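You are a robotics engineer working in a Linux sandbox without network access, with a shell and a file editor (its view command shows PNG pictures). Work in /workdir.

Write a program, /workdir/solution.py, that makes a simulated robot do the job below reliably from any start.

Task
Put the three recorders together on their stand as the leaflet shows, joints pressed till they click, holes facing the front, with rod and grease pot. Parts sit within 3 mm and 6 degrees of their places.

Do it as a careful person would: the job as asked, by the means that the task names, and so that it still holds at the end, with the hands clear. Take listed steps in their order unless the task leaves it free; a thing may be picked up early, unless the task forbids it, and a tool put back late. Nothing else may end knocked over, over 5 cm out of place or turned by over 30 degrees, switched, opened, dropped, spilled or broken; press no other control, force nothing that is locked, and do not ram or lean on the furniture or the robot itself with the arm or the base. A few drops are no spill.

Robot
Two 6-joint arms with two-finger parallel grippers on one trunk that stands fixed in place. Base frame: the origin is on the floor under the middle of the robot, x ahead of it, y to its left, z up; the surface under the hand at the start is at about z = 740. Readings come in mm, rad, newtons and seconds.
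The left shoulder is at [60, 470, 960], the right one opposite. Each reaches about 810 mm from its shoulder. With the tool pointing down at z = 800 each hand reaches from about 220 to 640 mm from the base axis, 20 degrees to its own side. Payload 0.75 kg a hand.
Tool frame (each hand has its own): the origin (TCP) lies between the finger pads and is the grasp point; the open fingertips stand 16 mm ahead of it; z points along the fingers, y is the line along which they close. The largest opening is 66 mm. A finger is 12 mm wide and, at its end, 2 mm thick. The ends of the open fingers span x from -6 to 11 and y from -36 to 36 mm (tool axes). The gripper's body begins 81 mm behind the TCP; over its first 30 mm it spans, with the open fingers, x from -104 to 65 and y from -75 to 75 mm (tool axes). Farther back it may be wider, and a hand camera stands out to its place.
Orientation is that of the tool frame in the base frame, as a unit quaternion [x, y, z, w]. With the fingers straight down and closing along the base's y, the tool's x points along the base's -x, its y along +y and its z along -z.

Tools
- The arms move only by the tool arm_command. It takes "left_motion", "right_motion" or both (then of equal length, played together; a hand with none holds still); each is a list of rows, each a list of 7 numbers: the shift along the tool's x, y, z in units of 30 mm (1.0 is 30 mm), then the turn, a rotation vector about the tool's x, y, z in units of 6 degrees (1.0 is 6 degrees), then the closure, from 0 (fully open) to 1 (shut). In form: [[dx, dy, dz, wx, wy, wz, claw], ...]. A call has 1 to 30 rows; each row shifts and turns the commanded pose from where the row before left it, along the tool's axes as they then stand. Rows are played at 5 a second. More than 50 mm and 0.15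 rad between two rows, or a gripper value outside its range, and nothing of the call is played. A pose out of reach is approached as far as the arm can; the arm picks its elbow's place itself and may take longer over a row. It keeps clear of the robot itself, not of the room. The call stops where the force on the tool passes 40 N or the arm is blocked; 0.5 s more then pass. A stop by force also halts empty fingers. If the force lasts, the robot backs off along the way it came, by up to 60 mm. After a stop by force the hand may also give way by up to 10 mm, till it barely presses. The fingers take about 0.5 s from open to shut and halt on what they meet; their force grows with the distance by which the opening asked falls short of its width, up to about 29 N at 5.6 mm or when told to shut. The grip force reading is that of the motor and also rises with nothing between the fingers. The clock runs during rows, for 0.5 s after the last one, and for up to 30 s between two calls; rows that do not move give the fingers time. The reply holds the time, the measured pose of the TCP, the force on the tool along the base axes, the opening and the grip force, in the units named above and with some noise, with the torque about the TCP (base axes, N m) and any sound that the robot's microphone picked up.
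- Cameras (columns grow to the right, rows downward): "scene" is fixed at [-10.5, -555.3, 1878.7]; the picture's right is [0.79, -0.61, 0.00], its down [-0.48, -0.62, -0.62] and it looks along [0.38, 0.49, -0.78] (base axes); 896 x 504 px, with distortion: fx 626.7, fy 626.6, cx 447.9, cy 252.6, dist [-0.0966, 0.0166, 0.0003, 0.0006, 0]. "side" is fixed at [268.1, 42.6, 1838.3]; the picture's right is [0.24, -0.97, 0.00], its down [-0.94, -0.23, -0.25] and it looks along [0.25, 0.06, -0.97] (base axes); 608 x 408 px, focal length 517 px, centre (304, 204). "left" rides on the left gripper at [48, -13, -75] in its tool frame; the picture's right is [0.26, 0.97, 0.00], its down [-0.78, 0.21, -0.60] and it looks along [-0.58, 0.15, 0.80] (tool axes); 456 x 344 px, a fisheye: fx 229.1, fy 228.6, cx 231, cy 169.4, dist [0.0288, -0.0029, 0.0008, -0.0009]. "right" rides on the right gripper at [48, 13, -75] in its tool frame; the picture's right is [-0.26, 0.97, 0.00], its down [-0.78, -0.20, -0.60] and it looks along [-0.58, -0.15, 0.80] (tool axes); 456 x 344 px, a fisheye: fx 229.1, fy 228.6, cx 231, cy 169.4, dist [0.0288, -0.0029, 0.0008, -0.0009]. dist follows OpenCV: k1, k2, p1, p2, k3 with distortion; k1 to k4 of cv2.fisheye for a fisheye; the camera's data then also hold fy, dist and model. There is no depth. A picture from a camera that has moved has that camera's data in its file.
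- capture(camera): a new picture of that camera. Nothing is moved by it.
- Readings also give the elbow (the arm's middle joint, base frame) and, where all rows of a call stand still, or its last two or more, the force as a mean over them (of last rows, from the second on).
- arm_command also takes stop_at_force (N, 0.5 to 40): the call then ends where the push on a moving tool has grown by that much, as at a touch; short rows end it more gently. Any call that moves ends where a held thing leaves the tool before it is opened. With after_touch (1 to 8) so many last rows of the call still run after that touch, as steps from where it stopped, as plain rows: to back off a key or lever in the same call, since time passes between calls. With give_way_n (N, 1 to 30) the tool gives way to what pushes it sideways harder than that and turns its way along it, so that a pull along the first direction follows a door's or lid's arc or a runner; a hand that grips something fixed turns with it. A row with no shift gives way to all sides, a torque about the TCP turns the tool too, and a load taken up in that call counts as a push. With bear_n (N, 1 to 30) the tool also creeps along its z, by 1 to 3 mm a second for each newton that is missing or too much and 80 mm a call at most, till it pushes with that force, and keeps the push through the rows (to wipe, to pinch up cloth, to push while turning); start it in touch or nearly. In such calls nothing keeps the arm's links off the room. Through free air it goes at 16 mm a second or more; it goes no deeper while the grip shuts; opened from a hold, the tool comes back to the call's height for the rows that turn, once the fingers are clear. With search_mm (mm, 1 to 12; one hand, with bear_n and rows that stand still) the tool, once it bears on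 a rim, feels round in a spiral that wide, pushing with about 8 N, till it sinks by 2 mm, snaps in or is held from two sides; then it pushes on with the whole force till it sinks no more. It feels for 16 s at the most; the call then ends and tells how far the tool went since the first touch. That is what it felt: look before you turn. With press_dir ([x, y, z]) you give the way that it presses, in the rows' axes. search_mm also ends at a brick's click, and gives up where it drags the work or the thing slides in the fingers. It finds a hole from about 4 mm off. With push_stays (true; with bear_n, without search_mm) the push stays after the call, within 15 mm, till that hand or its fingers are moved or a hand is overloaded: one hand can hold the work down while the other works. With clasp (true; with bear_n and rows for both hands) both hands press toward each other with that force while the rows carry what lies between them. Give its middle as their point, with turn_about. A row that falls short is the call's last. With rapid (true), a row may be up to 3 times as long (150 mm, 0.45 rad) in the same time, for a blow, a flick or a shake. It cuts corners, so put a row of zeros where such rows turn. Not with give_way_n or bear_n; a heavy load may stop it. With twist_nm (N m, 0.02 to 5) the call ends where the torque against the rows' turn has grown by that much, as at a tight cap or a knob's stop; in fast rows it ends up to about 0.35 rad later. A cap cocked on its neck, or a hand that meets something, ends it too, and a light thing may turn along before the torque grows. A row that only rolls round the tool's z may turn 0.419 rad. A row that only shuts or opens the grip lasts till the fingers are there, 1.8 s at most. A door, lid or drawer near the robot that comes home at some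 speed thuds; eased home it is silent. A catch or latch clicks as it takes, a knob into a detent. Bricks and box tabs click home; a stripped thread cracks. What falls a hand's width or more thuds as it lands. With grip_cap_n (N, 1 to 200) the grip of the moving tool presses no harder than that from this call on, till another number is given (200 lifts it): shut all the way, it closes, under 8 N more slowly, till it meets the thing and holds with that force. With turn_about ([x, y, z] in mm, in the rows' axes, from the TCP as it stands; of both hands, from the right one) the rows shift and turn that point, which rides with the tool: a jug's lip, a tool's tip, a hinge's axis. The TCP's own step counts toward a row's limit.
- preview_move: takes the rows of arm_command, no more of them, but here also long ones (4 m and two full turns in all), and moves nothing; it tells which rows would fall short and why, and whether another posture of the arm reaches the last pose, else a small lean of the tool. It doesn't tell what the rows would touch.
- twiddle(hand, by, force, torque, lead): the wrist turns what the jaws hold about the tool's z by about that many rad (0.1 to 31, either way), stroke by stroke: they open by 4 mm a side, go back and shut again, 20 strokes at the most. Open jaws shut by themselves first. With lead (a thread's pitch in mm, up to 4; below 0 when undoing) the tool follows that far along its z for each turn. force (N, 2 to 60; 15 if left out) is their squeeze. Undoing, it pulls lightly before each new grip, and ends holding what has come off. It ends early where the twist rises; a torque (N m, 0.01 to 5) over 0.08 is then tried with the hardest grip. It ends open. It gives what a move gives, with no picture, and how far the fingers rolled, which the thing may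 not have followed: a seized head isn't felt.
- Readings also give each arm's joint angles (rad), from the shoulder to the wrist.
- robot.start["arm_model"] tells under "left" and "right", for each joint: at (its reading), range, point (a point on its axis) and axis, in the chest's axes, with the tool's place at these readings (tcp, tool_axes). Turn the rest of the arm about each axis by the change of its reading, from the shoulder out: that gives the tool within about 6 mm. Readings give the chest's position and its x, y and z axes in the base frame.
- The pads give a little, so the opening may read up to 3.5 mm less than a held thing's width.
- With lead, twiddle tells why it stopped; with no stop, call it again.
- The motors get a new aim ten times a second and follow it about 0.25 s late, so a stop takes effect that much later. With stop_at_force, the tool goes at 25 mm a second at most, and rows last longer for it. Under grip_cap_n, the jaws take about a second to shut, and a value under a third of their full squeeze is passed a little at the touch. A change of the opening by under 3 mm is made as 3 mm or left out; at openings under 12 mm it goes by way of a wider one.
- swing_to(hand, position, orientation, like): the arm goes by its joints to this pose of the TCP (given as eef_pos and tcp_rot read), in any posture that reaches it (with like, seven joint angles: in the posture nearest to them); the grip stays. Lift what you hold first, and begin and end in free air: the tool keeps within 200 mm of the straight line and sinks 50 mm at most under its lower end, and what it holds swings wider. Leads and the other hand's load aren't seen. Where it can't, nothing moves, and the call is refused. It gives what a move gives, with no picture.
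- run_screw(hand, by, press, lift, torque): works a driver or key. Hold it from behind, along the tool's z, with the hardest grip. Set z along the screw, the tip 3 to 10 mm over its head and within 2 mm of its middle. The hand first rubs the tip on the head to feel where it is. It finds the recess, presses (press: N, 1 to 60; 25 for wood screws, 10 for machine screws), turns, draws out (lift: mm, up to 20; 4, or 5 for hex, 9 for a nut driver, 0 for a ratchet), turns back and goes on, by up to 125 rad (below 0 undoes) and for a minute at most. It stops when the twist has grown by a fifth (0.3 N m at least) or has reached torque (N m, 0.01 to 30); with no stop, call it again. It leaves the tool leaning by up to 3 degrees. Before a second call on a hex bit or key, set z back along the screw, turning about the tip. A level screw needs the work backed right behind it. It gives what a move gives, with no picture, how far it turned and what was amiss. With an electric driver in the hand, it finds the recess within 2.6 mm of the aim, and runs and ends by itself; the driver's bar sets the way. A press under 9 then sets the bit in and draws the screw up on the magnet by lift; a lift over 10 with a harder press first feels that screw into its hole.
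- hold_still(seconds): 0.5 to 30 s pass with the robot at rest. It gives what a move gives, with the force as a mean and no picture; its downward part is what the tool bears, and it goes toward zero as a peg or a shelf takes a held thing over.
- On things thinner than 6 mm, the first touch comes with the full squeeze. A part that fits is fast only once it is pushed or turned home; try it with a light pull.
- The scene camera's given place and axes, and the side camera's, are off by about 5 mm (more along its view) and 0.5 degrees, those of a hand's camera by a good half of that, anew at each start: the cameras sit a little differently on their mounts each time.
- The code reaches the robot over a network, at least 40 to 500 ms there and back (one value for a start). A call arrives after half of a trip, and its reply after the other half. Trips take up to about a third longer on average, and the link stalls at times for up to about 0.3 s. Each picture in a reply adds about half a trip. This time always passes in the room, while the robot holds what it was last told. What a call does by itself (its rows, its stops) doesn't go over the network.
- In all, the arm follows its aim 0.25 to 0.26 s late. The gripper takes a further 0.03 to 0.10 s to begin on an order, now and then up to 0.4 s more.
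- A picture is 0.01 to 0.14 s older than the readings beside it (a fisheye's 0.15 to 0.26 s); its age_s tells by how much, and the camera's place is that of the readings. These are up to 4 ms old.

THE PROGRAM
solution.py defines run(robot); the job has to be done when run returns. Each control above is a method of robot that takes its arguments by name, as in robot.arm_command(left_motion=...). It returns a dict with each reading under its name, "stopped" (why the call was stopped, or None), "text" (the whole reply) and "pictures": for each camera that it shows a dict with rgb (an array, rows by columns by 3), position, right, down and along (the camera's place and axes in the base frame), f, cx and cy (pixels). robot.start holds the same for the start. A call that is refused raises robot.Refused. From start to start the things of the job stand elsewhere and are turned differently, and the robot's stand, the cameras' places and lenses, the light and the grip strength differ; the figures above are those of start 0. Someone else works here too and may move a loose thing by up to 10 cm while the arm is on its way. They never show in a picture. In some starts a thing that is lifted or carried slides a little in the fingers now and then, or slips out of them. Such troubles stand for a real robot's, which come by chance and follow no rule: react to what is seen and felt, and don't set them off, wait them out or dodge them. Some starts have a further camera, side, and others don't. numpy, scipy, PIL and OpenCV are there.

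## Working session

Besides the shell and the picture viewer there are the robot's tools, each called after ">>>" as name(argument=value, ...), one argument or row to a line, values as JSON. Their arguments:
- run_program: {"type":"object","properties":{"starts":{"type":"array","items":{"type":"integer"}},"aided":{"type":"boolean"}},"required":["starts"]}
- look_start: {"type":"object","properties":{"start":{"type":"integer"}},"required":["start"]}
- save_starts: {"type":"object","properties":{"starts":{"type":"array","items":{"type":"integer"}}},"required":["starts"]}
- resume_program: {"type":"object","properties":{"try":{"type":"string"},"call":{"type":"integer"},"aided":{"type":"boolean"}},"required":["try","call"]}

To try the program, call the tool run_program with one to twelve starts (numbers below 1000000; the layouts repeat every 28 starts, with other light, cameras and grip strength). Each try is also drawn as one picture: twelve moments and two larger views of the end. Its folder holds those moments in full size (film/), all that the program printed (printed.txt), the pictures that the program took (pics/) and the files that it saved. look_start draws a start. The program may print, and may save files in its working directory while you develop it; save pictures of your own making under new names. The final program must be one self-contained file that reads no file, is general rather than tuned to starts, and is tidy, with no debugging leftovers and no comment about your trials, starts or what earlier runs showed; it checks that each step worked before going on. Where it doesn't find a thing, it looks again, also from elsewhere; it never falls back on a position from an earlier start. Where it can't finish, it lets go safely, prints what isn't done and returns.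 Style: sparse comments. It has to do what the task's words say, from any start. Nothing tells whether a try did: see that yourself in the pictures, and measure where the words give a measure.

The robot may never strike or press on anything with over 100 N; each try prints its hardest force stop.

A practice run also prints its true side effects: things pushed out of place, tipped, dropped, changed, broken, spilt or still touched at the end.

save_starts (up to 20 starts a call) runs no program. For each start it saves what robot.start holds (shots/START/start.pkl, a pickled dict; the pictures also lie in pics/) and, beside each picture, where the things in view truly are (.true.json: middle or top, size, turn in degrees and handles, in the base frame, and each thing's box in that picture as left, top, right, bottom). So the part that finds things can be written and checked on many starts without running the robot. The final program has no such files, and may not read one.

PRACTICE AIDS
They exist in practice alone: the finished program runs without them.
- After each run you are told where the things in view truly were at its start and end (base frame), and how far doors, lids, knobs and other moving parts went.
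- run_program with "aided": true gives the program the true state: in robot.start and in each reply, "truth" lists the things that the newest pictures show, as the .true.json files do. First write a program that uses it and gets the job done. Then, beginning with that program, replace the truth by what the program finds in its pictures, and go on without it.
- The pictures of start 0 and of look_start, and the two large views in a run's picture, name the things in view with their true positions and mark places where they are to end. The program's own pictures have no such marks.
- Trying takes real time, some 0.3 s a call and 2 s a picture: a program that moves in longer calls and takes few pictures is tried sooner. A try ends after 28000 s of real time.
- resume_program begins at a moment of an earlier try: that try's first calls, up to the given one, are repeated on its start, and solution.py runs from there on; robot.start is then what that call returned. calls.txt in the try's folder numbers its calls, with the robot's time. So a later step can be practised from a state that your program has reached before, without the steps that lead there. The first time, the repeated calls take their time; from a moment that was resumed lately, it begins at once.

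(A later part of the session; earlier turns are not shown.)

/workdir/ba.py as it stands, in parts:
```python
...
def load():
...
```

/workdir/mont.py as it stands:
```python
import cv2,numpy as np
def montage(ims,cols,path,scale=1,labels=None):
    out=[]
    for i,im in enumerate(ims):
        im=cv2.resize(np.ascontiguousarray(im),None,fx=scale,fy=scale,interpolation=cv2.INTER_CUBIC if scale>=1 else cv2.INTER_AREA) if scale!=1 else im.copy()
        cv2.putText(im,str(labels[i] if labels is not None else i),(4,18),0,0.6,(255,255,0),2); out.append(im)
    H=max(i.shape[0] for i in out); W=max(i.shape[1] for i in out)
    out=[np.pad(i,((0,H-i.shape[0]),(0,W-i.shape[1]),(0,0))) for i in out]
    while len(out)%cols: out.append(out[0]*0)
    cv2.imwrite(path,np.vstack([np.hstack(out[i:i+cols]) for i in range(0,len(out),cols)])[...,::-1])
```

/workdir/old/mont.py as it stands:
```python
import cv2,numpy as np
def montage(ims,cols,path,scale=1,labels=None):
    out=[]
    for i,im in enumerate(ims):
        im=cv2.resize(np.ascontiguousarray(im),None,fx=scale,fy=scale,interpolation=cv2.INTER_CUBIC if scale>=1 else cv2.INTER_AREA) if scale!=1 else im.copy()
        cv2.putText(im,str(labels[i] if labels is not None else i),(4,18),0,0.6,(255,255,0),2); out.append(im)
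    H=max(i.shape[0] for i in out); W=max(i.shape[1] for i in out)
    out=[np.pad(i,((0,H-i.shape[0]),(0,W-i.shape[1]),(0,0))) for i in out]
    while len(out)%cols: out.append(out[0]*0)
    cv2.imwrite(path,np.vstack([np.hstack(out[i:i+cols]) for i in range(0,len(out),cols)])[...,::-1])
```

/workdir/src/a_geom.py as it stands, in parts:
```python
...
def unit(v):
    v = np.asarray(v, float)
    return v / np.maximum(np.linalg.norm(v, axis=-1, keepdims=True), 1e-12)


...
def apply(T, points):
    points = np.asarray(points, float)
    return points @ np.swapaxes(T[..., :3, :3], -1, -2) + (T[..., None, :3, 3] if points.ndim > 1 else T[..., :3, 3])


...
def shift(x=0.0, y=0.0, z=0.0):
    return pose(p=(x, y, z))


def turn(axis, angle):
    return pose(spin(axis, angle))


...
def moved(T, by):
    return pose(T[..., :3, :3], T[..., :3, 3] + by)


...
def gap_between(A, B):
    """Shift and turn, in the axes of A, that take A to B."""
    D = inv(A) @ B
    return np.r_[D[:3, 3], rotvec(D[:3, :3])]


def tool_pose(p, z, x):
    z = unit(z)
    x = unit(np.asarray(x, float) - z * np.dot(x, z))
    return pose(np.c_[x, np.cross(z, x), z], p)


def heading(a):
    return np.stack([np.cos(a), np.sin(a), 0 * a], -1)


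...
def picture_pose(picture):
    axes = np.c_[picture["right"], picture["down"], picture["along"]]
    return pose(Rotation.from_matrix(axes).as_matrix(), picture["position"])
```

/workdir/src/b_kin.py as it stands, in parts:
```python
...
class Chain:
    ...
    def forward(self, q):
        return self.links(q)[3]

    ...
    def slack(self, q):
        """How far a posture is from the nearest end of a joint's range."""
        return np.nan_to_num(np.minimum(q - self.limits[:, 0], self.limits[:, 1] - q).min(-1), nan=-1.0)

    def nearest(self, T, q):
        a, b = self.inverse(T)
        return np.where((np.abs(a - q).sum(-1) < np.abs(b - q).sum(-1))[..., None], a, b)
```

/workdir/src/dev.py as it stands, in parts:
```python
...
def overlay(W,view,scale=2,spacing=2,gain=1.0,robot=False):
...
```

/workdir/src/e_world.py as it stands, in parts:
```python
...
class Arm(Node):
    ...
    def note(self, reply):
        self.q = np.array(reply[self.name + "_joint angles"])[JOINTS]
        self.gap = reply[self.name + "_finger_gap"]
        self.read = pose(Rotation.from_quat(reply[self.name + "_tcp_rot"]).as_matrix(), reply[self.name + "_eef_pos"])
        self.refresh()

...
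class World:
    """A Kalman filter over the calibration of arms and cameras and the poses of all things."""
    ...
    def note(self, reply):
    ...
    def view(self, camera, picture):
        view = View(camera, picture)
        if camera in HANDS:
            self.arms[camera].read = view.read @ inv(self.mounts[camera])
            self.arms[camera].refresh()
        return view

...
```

View /workdir/v/a.png

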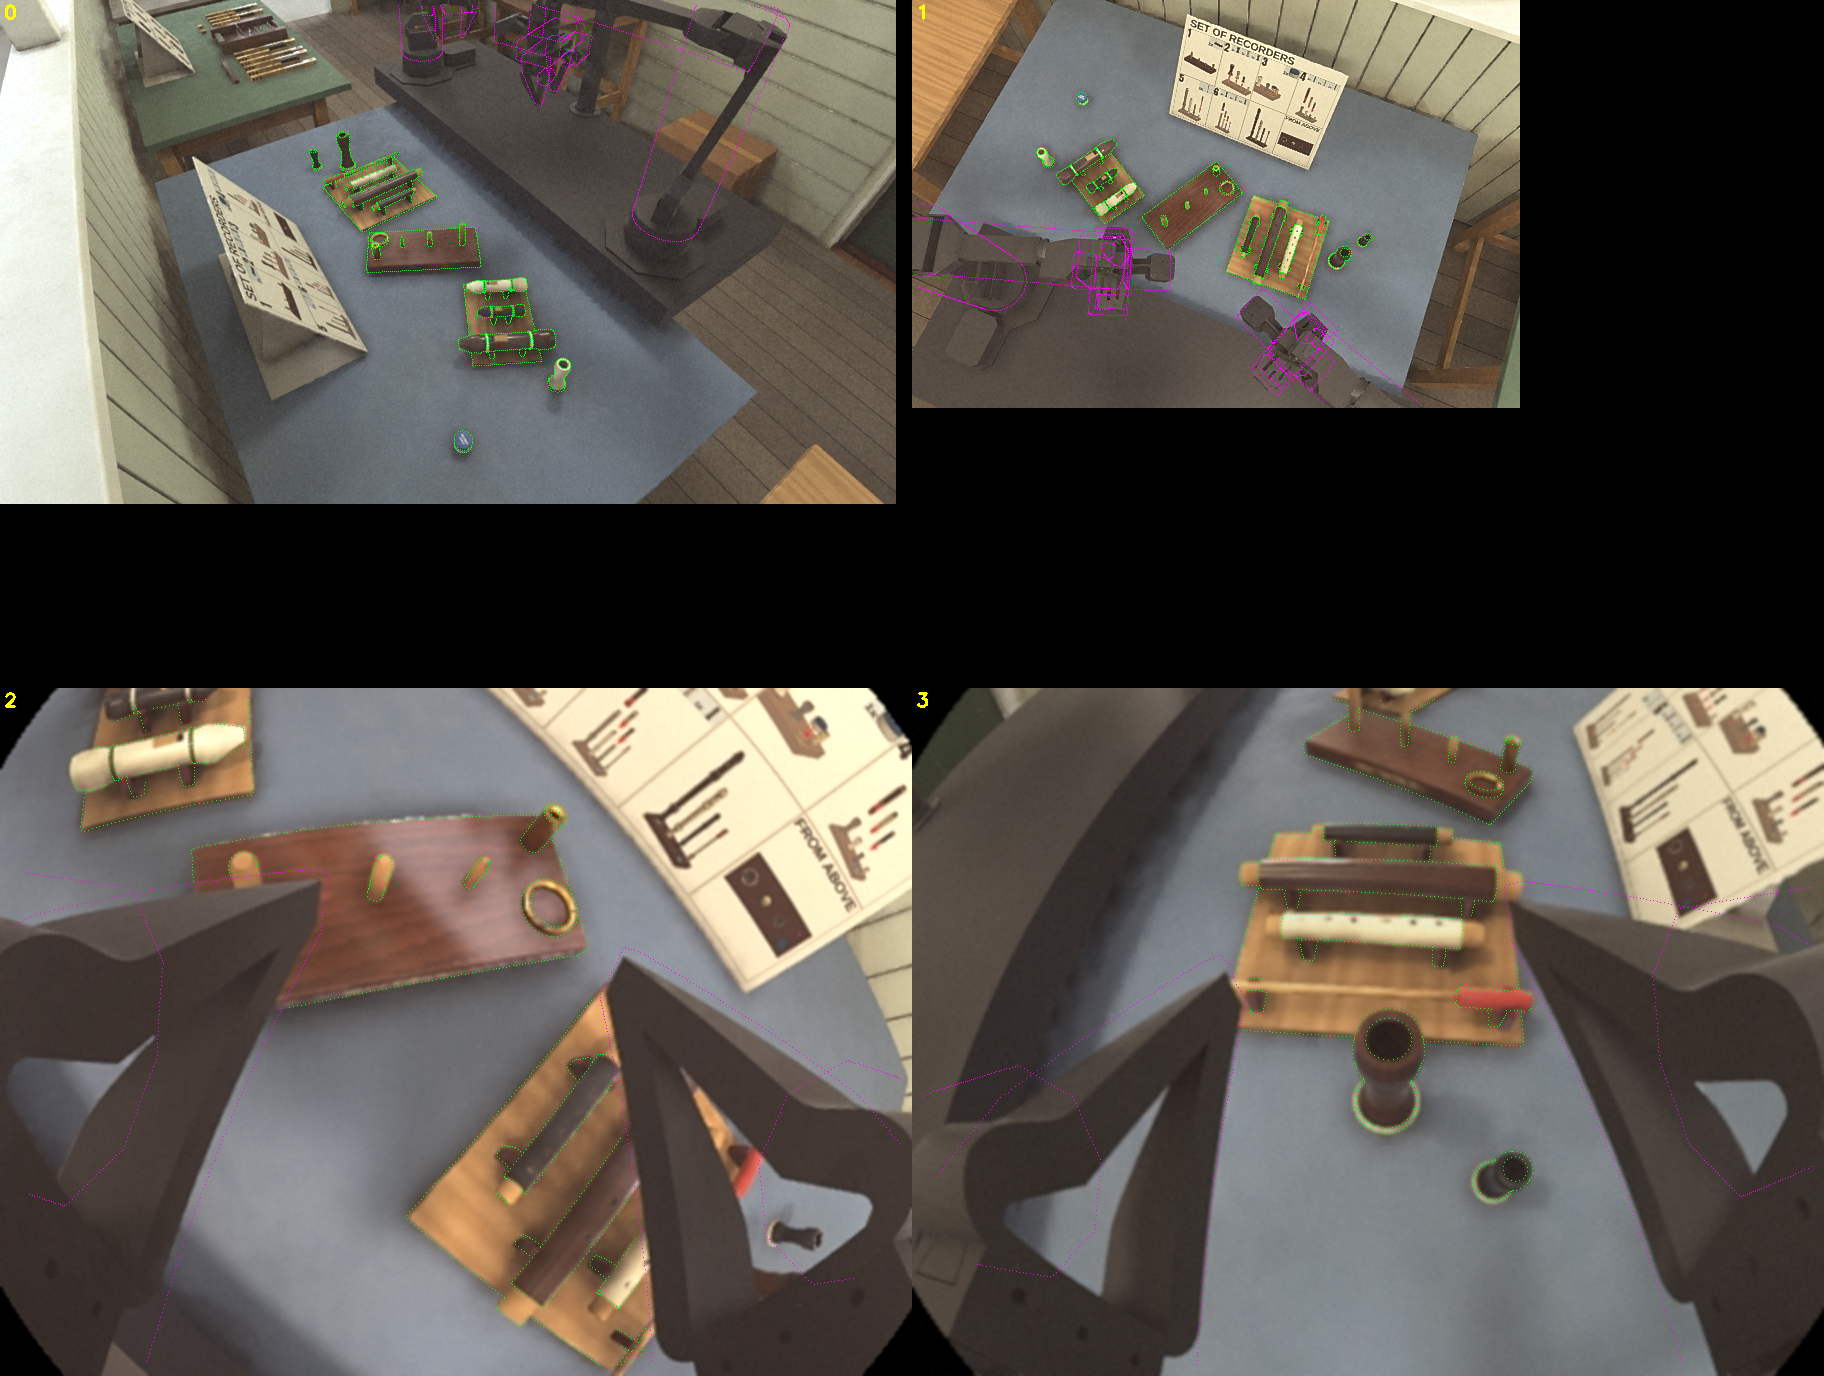

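```bash
cd /workdir; cat >> src/dev.py <<'E'
def look_pose(target,az,el,dist,up=True):
    d=-(heading(az)*np.cos(el)+EZ*np.sin(el))
    cam=np.array(target)-d*dist
    u=unit(EZ-d*d[2])*(1 if up else -1)
    a=np.arctan2(48,91)
    z=d*np.cos(a)+u*np.sin(a); x=u*np.cos(a)-d*np.sin(a)
    return tool_pose(cam,z,x)@shift(-48,0,75)
E
cat > solution.py <<'E'
import sys; sys.path.insert(0,'/workdir/src')
from dev import *
def run(robot):
    W=World(robot.start); LOG=[]; aim={}; last=[robot.start]
    def call(name,tag='',**kw):
        r=getattr(robot,name)(**kw)
        if 'clock' in r: W.note(r); last[0]=r
        if r.get('stopped'): print(tag,'STOP',r['stopped'])
        LOG.append(dict(name=name,tag=tag,aim=dict(aim),r={k:v for k,v in r.items() if k!='truth'}))
        return r
    def swing(h,T,like=None):
        a=W.arms[h]; q=a.nominal.nearest(T,a.q if like is None else like)
        if a.nominal.slack(q)<0: print('no ik',T[:3,3]); return
        aim[h]=T
        try: call('swing_to',hand=h,position=list(T[:3,3]),orientation=list(Rotation.from_matrix(T[:3,:3]).as_quat()),like=list(np.insert(q,2,0)))
        except robot.Refused as e: print('refused',e); return
        return q
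    def send(h,Ts,c=0,tag='',**kw):
        rows=[]
        for T in Ts:
            g=gap_between(aim[h],T); rows.append([*(g[:3]/30),*(g[3:]/6/DEG),c]); aim[h]=T
        return call('arm_command',tag,**{h+'_motion':rows},**kw)
    down=lambda p,a=0.0: tool_pose(p,-EZ,-heading(a))
    A=W.arms['left']; ch=A.nominal
    swing('right',down((150,-180,1080),1.2))
    q=swing('left',tool_pose((480,200,1000),(1,-0.1,-0.3),-EZ)); print(q/DEG)
    step=np.array([0.1,0.2,0.15,0.15,0.15,0.15])*DEG
    for s in [1]*9+[-1]*12+[1]*3+[8,-8,-4,-1,7,0,0]:
        q=q+s*step; send('left',[ch.forward(q)],tag='step'); call('capture','step',camera='left')
    for k in range(3): call('hold_still','still',seconds=2); call('capture','still',camera='left')
    for q4 in (0,0.5):
        q0=np.array([0.3,0.3,1.3,q4,0.6,0.2]); swing('left',ch.forward(q0),q0)
        for s in (-1,1):
            path=[q0+[0,0,0,0,s*0.12*k,0] for k in range(1,11)]; q0=path[-1]
            send('left',ch.forward(np.array(path)),tag='flip'); print('flip',q0/DEG,A.q/DEG,last[0]['clock'])
    q0=np.array([0.3,0.3,1.3,-0.5,0.6,0.9]); swing('left',ch.forward(q0),q0)
    for d in ([0,0,0,0.1,-0.12,-0.08],[0,0,0,-0.1,0.12,0.08]):
        path=[q0+np.array(d)*k for k in range(1,11)]; q0=path[-1]
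        send('left',ch.forward(np.array(path)),tag='flip'); print('flip',q0/DEG,A.q/DEG,last[0]['clock'])
    # look at the other gripper
    G=tool_pose((420,60,1000),(0.3,-1,0),-EZ)
    swing('left',G)
    for roll in (0,90,180,-90):
        if swing('left',G@turn(2,roll*DEG)) is None: continue
        for az,el in ((-160,10),(-120,25)):
            if swing('right',look_pose(apply(G,(0,0,-90)),az*DEG,el*DEG,270,up=False)) is not None: call('capture','grip',camera='right')
        swing('right',down((200,-250,1080),1.2))
    # stiffness
    T=tool_pose((340,330,800),(0.5,0,-1),-EX); swing('left',moved(T,EZ*150)); send('left',[moved(T,EZ*(150-25*k)) for k in range(1,7)],1)
    for k in range(1,19):
        r=send('left',[moved(T,-EZ*4*k-EZ*10)]*3,1,tag='press'); print(r['left_eef_pos'],r.get('left_mean force'),r['left_moment'],(A.q-ch.nearest(aim['left'],A.q))/DEG)
        if r['stopped'] or r['left_force'][2]>25: break
    print(r['text'])
    send('left',[moved(T,EZ*20*k) for k in range(-2,5)],1)
    pickle.dump(dict(start=robot.start,log=LOG),open('log.pkl','wb'))
E
```

```text
(no output)
```

>>> run_program(
  starts=[22],
)

```text
start 22: the program ran to its end; ended at 128 s after 115 calls; force stops 0; side effects: none; picture: runs/007_start22/film.png
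truly, at the start (base frame, mm): recorder stand middle [515.0, 164.0, 783.0], turned -89.0 degrees; brown foot joint middle [551.0, -318.0, 792.0], turned -84.0 degrees; cream foot joint middle [419.0, 563.0, 776.0], turned -70.0 degrees; black foot joint middle [623.0, -329.0, 767.0], turned 101.0 degrees; cleaning rod middle [510.0, -203.0, 772.0], turned -93.0 degrees; cork grease pot middle [700.0, 507.0, 750.0], turned -99.0 degrees; brown middle joint middle [517.0, -94.0, 772.0], turned -93.0 degrees; brown head joint middle [548.0, 476.0, 772.0], turned -86.0 degrees; cream middle joint middle [513.0, -149.0, 772.0], turned -93.0 degrees; cream head joint middle [557.0, 341.0, 772.0], turned -86.0 degrees; black middle joint middle [519.0, -39.0, 772.0], turned -93.0 degrees; black head joint middle [553.0, 406.0, 772.0], turned -86.0 degrees; long felted rest middle [518.0, -117.0, 756.0], turned -93.0 degrees
truly, at the end (base frame, mm): recorder stand middle [515.0, 164.0, 783.0], turned -89.0 degrees; brown foot joint middle [551.0, -318.0, 792.0], turned -84.0 degrees; cream foot joint middle [419.0, 563.0, 776.0], turned -70.0 degrees; black foot joint middle [623.0, -329.0, 767.0], turned 101.0 degrees; cleaning rod middle [510.0, -203.0, 772.0], turned -93.0 degrees; cork grease pot middle [700.0, 507.0, 750.0], turned -99.0 degrees; brown middle joint middle [517.0, -94.0, 772.0], turned -93.0 degrees; brown head joint middle [548.0, 476.0, 772.0], turned -86.0 degrees; cream middle joint middle [513.0, -149.0, 772.0], turned -93.0 degrees; cream head joint middle [557.0, 341.0, 772.0], turned -86.0 degrees; black middle joint middle [519.0, -39.0, 772.0], turned -93.0 degrees; black head joint middle [553.0, 406.0, 772.0], turned -86.0 degrees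; short felted rest middle [553.0, 408.0, 755.0], turned -86.0 degrees
[  47.56    9.3   119.81 -109.65   42.75  130.31]
flip [ 17.19  17.19  74.48   0.   -34.38  11.46] [ 17.3   17.59  75.29  -0.11 -33.98  11.57] 56.5
flip [17.19 17.19 74.48  0.   34.38 11.46] [17.19 17.59 75.29  0.57 33.98 10.77] 59.4
flip [ 17.19  17.19  74.48  28.65 -34.38  11.46] [ 17.19  17.7   75.    28.88 -33.58  11.4 ] 63.5
flip [17.19 17.19 74.48 28.65 34.38 11.46] [17.19 17.7  74.89 28.3  34.09 11.8 ] 66.3
flip [ 17.19  17.19  74.48  28.65 -34.38   5.73] [ 17.19  17.82  75.    28.42 -33.8    5.9 ] 71.0
flip [ 17.19  17.19  74.48 -28.65  34.38  51.57] [ 17.07  17.82  75.   -28.07  34.32  51.51] 73.7
[340.2, 332.3, 784.8] [0.14, -0.18, 0.4] [0.05, -0.02, 0.07] [-0.31  0.3   0.15 -1.61  0.15  1.43]
[339.8, 332.4, 780.4] [0.61, 0.0, 0.31] [0.05, -0.03, 0.04] [-0.31  0.31  0.2  -1.45  0.06  1.42]
[339.5, 332.2, 776.1] [0.15, -0.13, 0.69] [0.0, -0.01, 0.02] [-0.31  0.26  0.2  -1.37  0.03  1.1 ]
[339.0, 332.1, 772.0] [0.09, 0.64, 0.63] [-0.01, 0.02, -0.01] [-0.31  0.31  0.22 -1.29 -0.07  1.13]
[337.7, 331.8, 768.7] [-0.49, 0.9, 0.9] [-0.06, 0.06, 0.01] [-0.08  0.13  0.25 -0.09 -0.1   0.2 ]
[337.2, 331.9, 764.7] [-0.29, 0.66, 0.77] [-0.06, 0.06, -0.01] [-0.08  0.12  0.3   0.08 -0.13  0.02]
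[336.8, 332.1, 760.1] [-0.51, 0.47, 1.06] [-0.06, 0.04, 0.01] [-0.08  0.22  0.36 -0.39 -0.15  0.47]
[337.3, 331.9, 759.2] [-16.42, 7.37, 26.9] [0.1, 0.42, 0.0] [-0.08 -0.55  0.66 -0.08 -0.1   0.04]
clock: 125.7
left_eef_pos: [337.3, 331.9, 759.2]
left_tcp_rot: [0.0, 0.974, 0.0, 0.229]
left_force: [-16.1, 7.1, 28.0]
left_mean force: [-16.42, 7.37, 26.9]
left_moment: [0.1, 0.42, 0.0]
left_finger_gap: 0.0
left_grasp_force: 23.3
left_joint angles: [0.632, 0.318, 0.0, 2.543, -1.923, 0.284, 2.517]
left_elbow: [181.0, 381.1, 1225.9]
right_eef_pos: [200.6, -249.5, 1075.0]
right_tcp_rot: [-0.564, 0.826, -0.004, -0.007]
right_force: [1.3, 1.8, 0.4]
right_mean force: [0.5, 1.65, 0.22]
right_moment: [0.04, -0.05, 0.0]
right_finger_gap: 65.9
right_grasp_force: 0.1
right_joint angles: [1.004, -0.311, 0.0, 1.845, -0.002, 1.623, -0.195]
right_elbow: [40.9, -500.2, 1264.0]
left joints allow a turn about the tool's z of: [5.585, -0.524]
chest position: [-0.6, -0.1, 960.2]
chest axes: [[1.0, 0.0, 0.0007], [0.0, 1.0, 0.0002], [-0.0007, -0.0002, 1.0]]
```

```bash
cd /workdir; cat > t.py <<'E'
import sys; sys.path.insert(0,'/workdir/src')
from dev import *
from mont import montage
D=pickle.load(open('runs/007_start22/log.pkl','rb'))
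W=World(D['start']); A=W.arms['left']; ch=A.nominal; ims=[]; q0=None
for e in D['log']:
    r=e['r']
    if 'clock' in r: W.note(r); last=r
    if e['name']=='capture' and e['tag'] in('step','still'):
        qc=ch.nearest(e['aim']['left'],A.q); T=picture_pose(r['pictures']['left'])@inv(W.mounts['left']); qp=ch.nearest(T,A.q)
        if q0 is None: q0=qc
        print((qc-q0)/DEG,(A.q-qc)/DEG,(qp-qc)/DEG,T[:3,3]-A.read[:3,3],last['chest position'])
    if e['name']=='capture' and e['tag']=='grip':
        ims.append(overlay(W,W.view('right',r['pictures']['right']),1,gain=1.6,robot=True))
montage(ims,4,'v/a.png')
E
python3 t.py
```

```text
[0. 0. 0. 0. 0. 0.] [ 0.07  1.27  0.02  0.58 -0.22 -0.28] [ 0.1   1.09  0.12  0.77 -0.13 -0.36] [-0.78 -0.04  0.83] [-0.1, 0.0, 960.0]
[0.1  0.2  0.15 0.15 0.15 0.15] [-0.03  1.07 -0.13  0.26 -0.25 -0.03] [ 0.01  0.83  0.05  0.36 -0.13 -0.11] [-0.96  0.03  0.9 ] [-0.1, 0.0, 960.0]
[0.2 0.4 0.3 0.3 0.3 0.3] [-0.13  0.87 -0.16  0.28 -0.29 -0.35] [-0.08  0.66 -0.1   0.49 -0.2  -0.49] [-0.73 -0.18  0.85] [-0.1, 0.0, 960.0]
[0.3  0.6  0.45 0.45 0.45 0.45] [-0.17  0.67 -0.03  0.08 -0.38 -0.1 ] [-0.03  0.43  0.05  0.29 -0.22 -0.2 ] [-0.79  0.06  0.99] [-0.1, 0.0, 960.0]
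[0.4 0.8 0.6 0.6 0.6 0.6] [-0.27  0.41  0.05 -0.07 -0.3   0.15] [-0.14  0.21  0.1   0.   -0.25  0.04] [-0.71  0.21  1.08] [-0.1, 0.0, 960.0]
[0.5  1.   0.75 0.75 0.75 0.75] [-0.37  0.27  0.02  0.35 -0.45 -0.63] [-0.1   0.03  0.08  0.46 -0.28 -0.51] [-1.2  -0.34  1.11] [-0.1, 0.0, 960.0]
[0.6 1.2 0.9 0.9 0.9 0.9] [-0.13  0.18  0.15 -0.2  -0.2   0.25] [-0.   -0.07  0.29  0.02 -0.08  0.13] [-0.82  0.01  1.03] [-0.1, 0.0, 960.0]
[0.7  1.4  1.05 1.05 1.05 1.05] [-0.23 -0.02  0.17  0.16 -0.35 -0.3 ] [-0.08 -0.24  0.32  0.29 -0.23 -0.34] [-1.2  -0.06  0.82] [-0.1, 0.0, 960.0]
[0.8 1.6 1.2 1.2 1.2 1.2] [-0.33 -0.1   0.25  0.19 -0.5  -0.28] [-0.18 -0.34  0.37  0.5  -0.41 -0.52] [-1.26  0.14  0.9 ] [-0.1, 0.0, 960.0]
[0.7  1.4  1.05 1.05 1.05 1.05] [-0.17  0.1   0.4   0.57 -0.35 -0.18] [-0.05 -0.11  0.53  0.7  -0.25 -0.36] [-0.94 -0.14  1.23] [-0.1, 0.0, 960.0]
[0.6 1.2 0.9 0.9 0.9 0.9] [-0.07  0.3   0.55  0.09 -0.2   0.02] [ 0.1   0.14  0.62  0.34 -0.08 -0.18] [-0.92 -0.49  1.11] [-0.1, 0.0, 960.0]
[0.5  1.   0.75 0.75 0.75 0.75] [ 0.03  0.61  0.7   0.46 -0.28 -0.51] [ 0.15  0.33  0.78  0.65 -0.14 -0.65] [-1.03 -0.07  1.17] [-0.1, 0.0, 960.0]
[0.4 0.8 0.6 0.6 0.6 0.6] [ 0.13  0.81  0.85  0.39 -0.13 -0.25] [ 0.25  0.53  0.9   0.65  0.01 -0.38] [-1.05 -0.14  1.2 ] [-0.1, 0.0, 960.0]
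[0.3  0.6  0.45 0.45 0.45 0.45] [ 0.23  0.9   0.77  0.76  0.02 -0.39] [ 0.32  0.72  0.91  0.88  0.09 -0.55] [-0.56 -0.08  1.17] [-0.1, 0.0, 960.0]
[0.2 0.4 0.3 0.3 0.3 0.3] [ 0.16  1.1   0.87 -0.29 -0.    0.45] [0.25 0.91 0.87 0.21 0.07 0.06] [-0.9   0.16  0.72] [-0.1, 0.0, 960.0]
[0.1  0.2  0.15 0.15 0.15 0.15] [ 0.14  1.3   0.9   0.55 -0.08 -0.2 ] [ 0.25  1.09  0.94  0.73 -0.04 -0.41] [-0.49 -0.1   0.82] [-0.1, 0.0, 960.0]
[0. 0. 0. 0. 0. 0.] [ 0.13  1.5   0.77  0.7   0.01 -0.28] [ 0.24  1.27  0.81  0.83  0.1  -0.34] [-0.69 -0.08  1.17] [-0.1, 0.0, 960.0]
[-0.1  -0.2  -0.15 -0.15 -0.15 -0.15] [ 0.06  1.41  0.8   0.28 -0.12 -0.19] [ 0.22  1.21  0.89  0.49 -0.03 -0.3 ] [-0.98 -0.18  1.15] [-0.1, 0.0, 960.0]
[-0.2 -0.4 -0.3 -0.3 -0.3 -0.3] [ 0.04  1.32  0.84  0.48 -0.2  -0.38] [ 0.16  1.13  0.94  0.44 -0.13 -0.27] [-0.75 -0.43  1.05] [-0.1, 0.0, 960.0]
[-0.3  -0.6  -0.45 -0.45 -0.45 -0.45] [ 0.14  1.52  0.99  0.23 -0.05 -0.  ] [ 0.19  1.24  1.07  0.38 -0.02 -0.13] [-0.72  0.12  1.11] [-0.1, 0.0, 960.0]
[-0.4 -0.8 -0.6 -0.6 -0.6 -0.6] [ 0.24  1.61  0.74  0.73  0.1  -0.37] [ 0.3   1.3   0.84  0.93  0.16 -0.59] [-0.81 -0.15  1.52] [-0.1, 0.0, 960.0]
[-0.3  -0.6  -0.45 -0.45 -0.45 -0.45] [ 0.03  1.3   0.59  0.35 -0.05 -0.23] [ 0.21  1.08  0.66  0.53  0.04 -0.32] [-0.77 -0.06  1.03] [-0.1, 0.0, 960.0]
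[-0.2 -0.4 -0.3 -0.3 -0.3 -0.3] [-0.07  0.98  0.44 -0.2  -0.09  0.25] [ 0.11  0.81  0.55 -0.01 -0.02  0.14] [-0.78 -0.01  0.98] [-0.1, 0.0, 960.0]
[-0.1  -0.2  -0.15 -0.15 -0.15 -0.15] [-0.17  0.78  0.29 -0.13 -0.24 -0.01] [-0.02  0.61  0.33  0.04 -0.21 -0.15] [-0.45 -0.06  1.15] [-0.1, 0.0, 960.0]
[0.7  1.4  1.05 1.05 1.05 1.05] [-0.34  0.1   0.12 -0.06 -0.58 -0.01] [-0.06 -0.12  0.21  0.46 -0.39 -0.24] [-1.71  0.06  0.57] [-0.1, 0.0, 960.0]
[-0.1  -0.2  -0.15 -0.15 -0.15 -0.15] [-0.06  1.47  0.8   0.33 -0.24 -0.3 ] [ 0.04  1.21  0.94  0.27 -0.16 -0.38] [-0.48 -0.38  1.47] [-0.1, 0.0, 960.0]
[-0.5  -1.   -0.75 -0.75 -0.75 -0.75] [ 0.05  1.41  0.89  0.25 -0.04 -0.1 ] [ 0.19  1.16  1.02  0.5  -0.01 -0.34] [-0.72 -0.16  1.39] [-0.1, 0.0, 960.0]
[-0.6 -1.2 -0.9 -0.9 -0.9 -0.9] [ 0.15  1.61  0.64  0.22 -0.12  0.16] [ 0.18  1.34  0.75  0.19 -0.04  0.14] [-0.69 -0.01  1.38] [-0.1, 0.0, 960.0]
[0.1  0.2  0.15 0.15 0.15 0.15] [-0.43  0.09  0.27 -0.37 -0.25  0.32] [-0.31 -0.09  0.4   0.15 -0.2  -0.2 ] [-0.87  0.39  0.49] [-0.1, 0.0, 960.0]
[0.1  0.2  0.15 0.15 0.15 0.15] [-0.43  0.09  0.27  0.15 -0.25 -0.09] [-0.31 -0.09  0.43  0.27 -0.21 -0.26] [-0.83 -0.03  1.14] [-0.1, 0.0, 960.0]
[0.1  0.2  0.15 0.15 0.15 0.15] [-0.43  0.21  0.39  0.15 -0.37 -0.09] [-0.35 -0.08  0.46  0.26 -0.26 -0.23] [-0.71  0.18  0.96] [-0.1, 0.0, 960.0]
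[0.1  0.2  0.15 0.15 0.15 0.15] [-0.43  0.21  0.39  0.15 -0.37 -0.09] [-0.32 -0.04  0.48  0.28 -0.27 -0.23] [-0.78  0.03  0.77] [-0.1, 0.0, 960.0]
[0.1  0.2  0.15 0.15 0.15 0.15] [-0.37  0.21  0.39  0.15 -0.37 -0.09] [-0.32 -0.06  0.52  0.29 -0.3  -0.25] [-0.77  0.18  1.03] [-0.1, 0.0, 960.0]
[0.1  0.2  0.15 0.15 0.15 0.15] [-0.37  0.21  0.39  0.15 -0.37 -0.09] [-0.3  -0.05  0.55  0.29 -0.31 -0.23] [-1.05  0.34  0.97] [-0.1, 0.0, 960.0]
```

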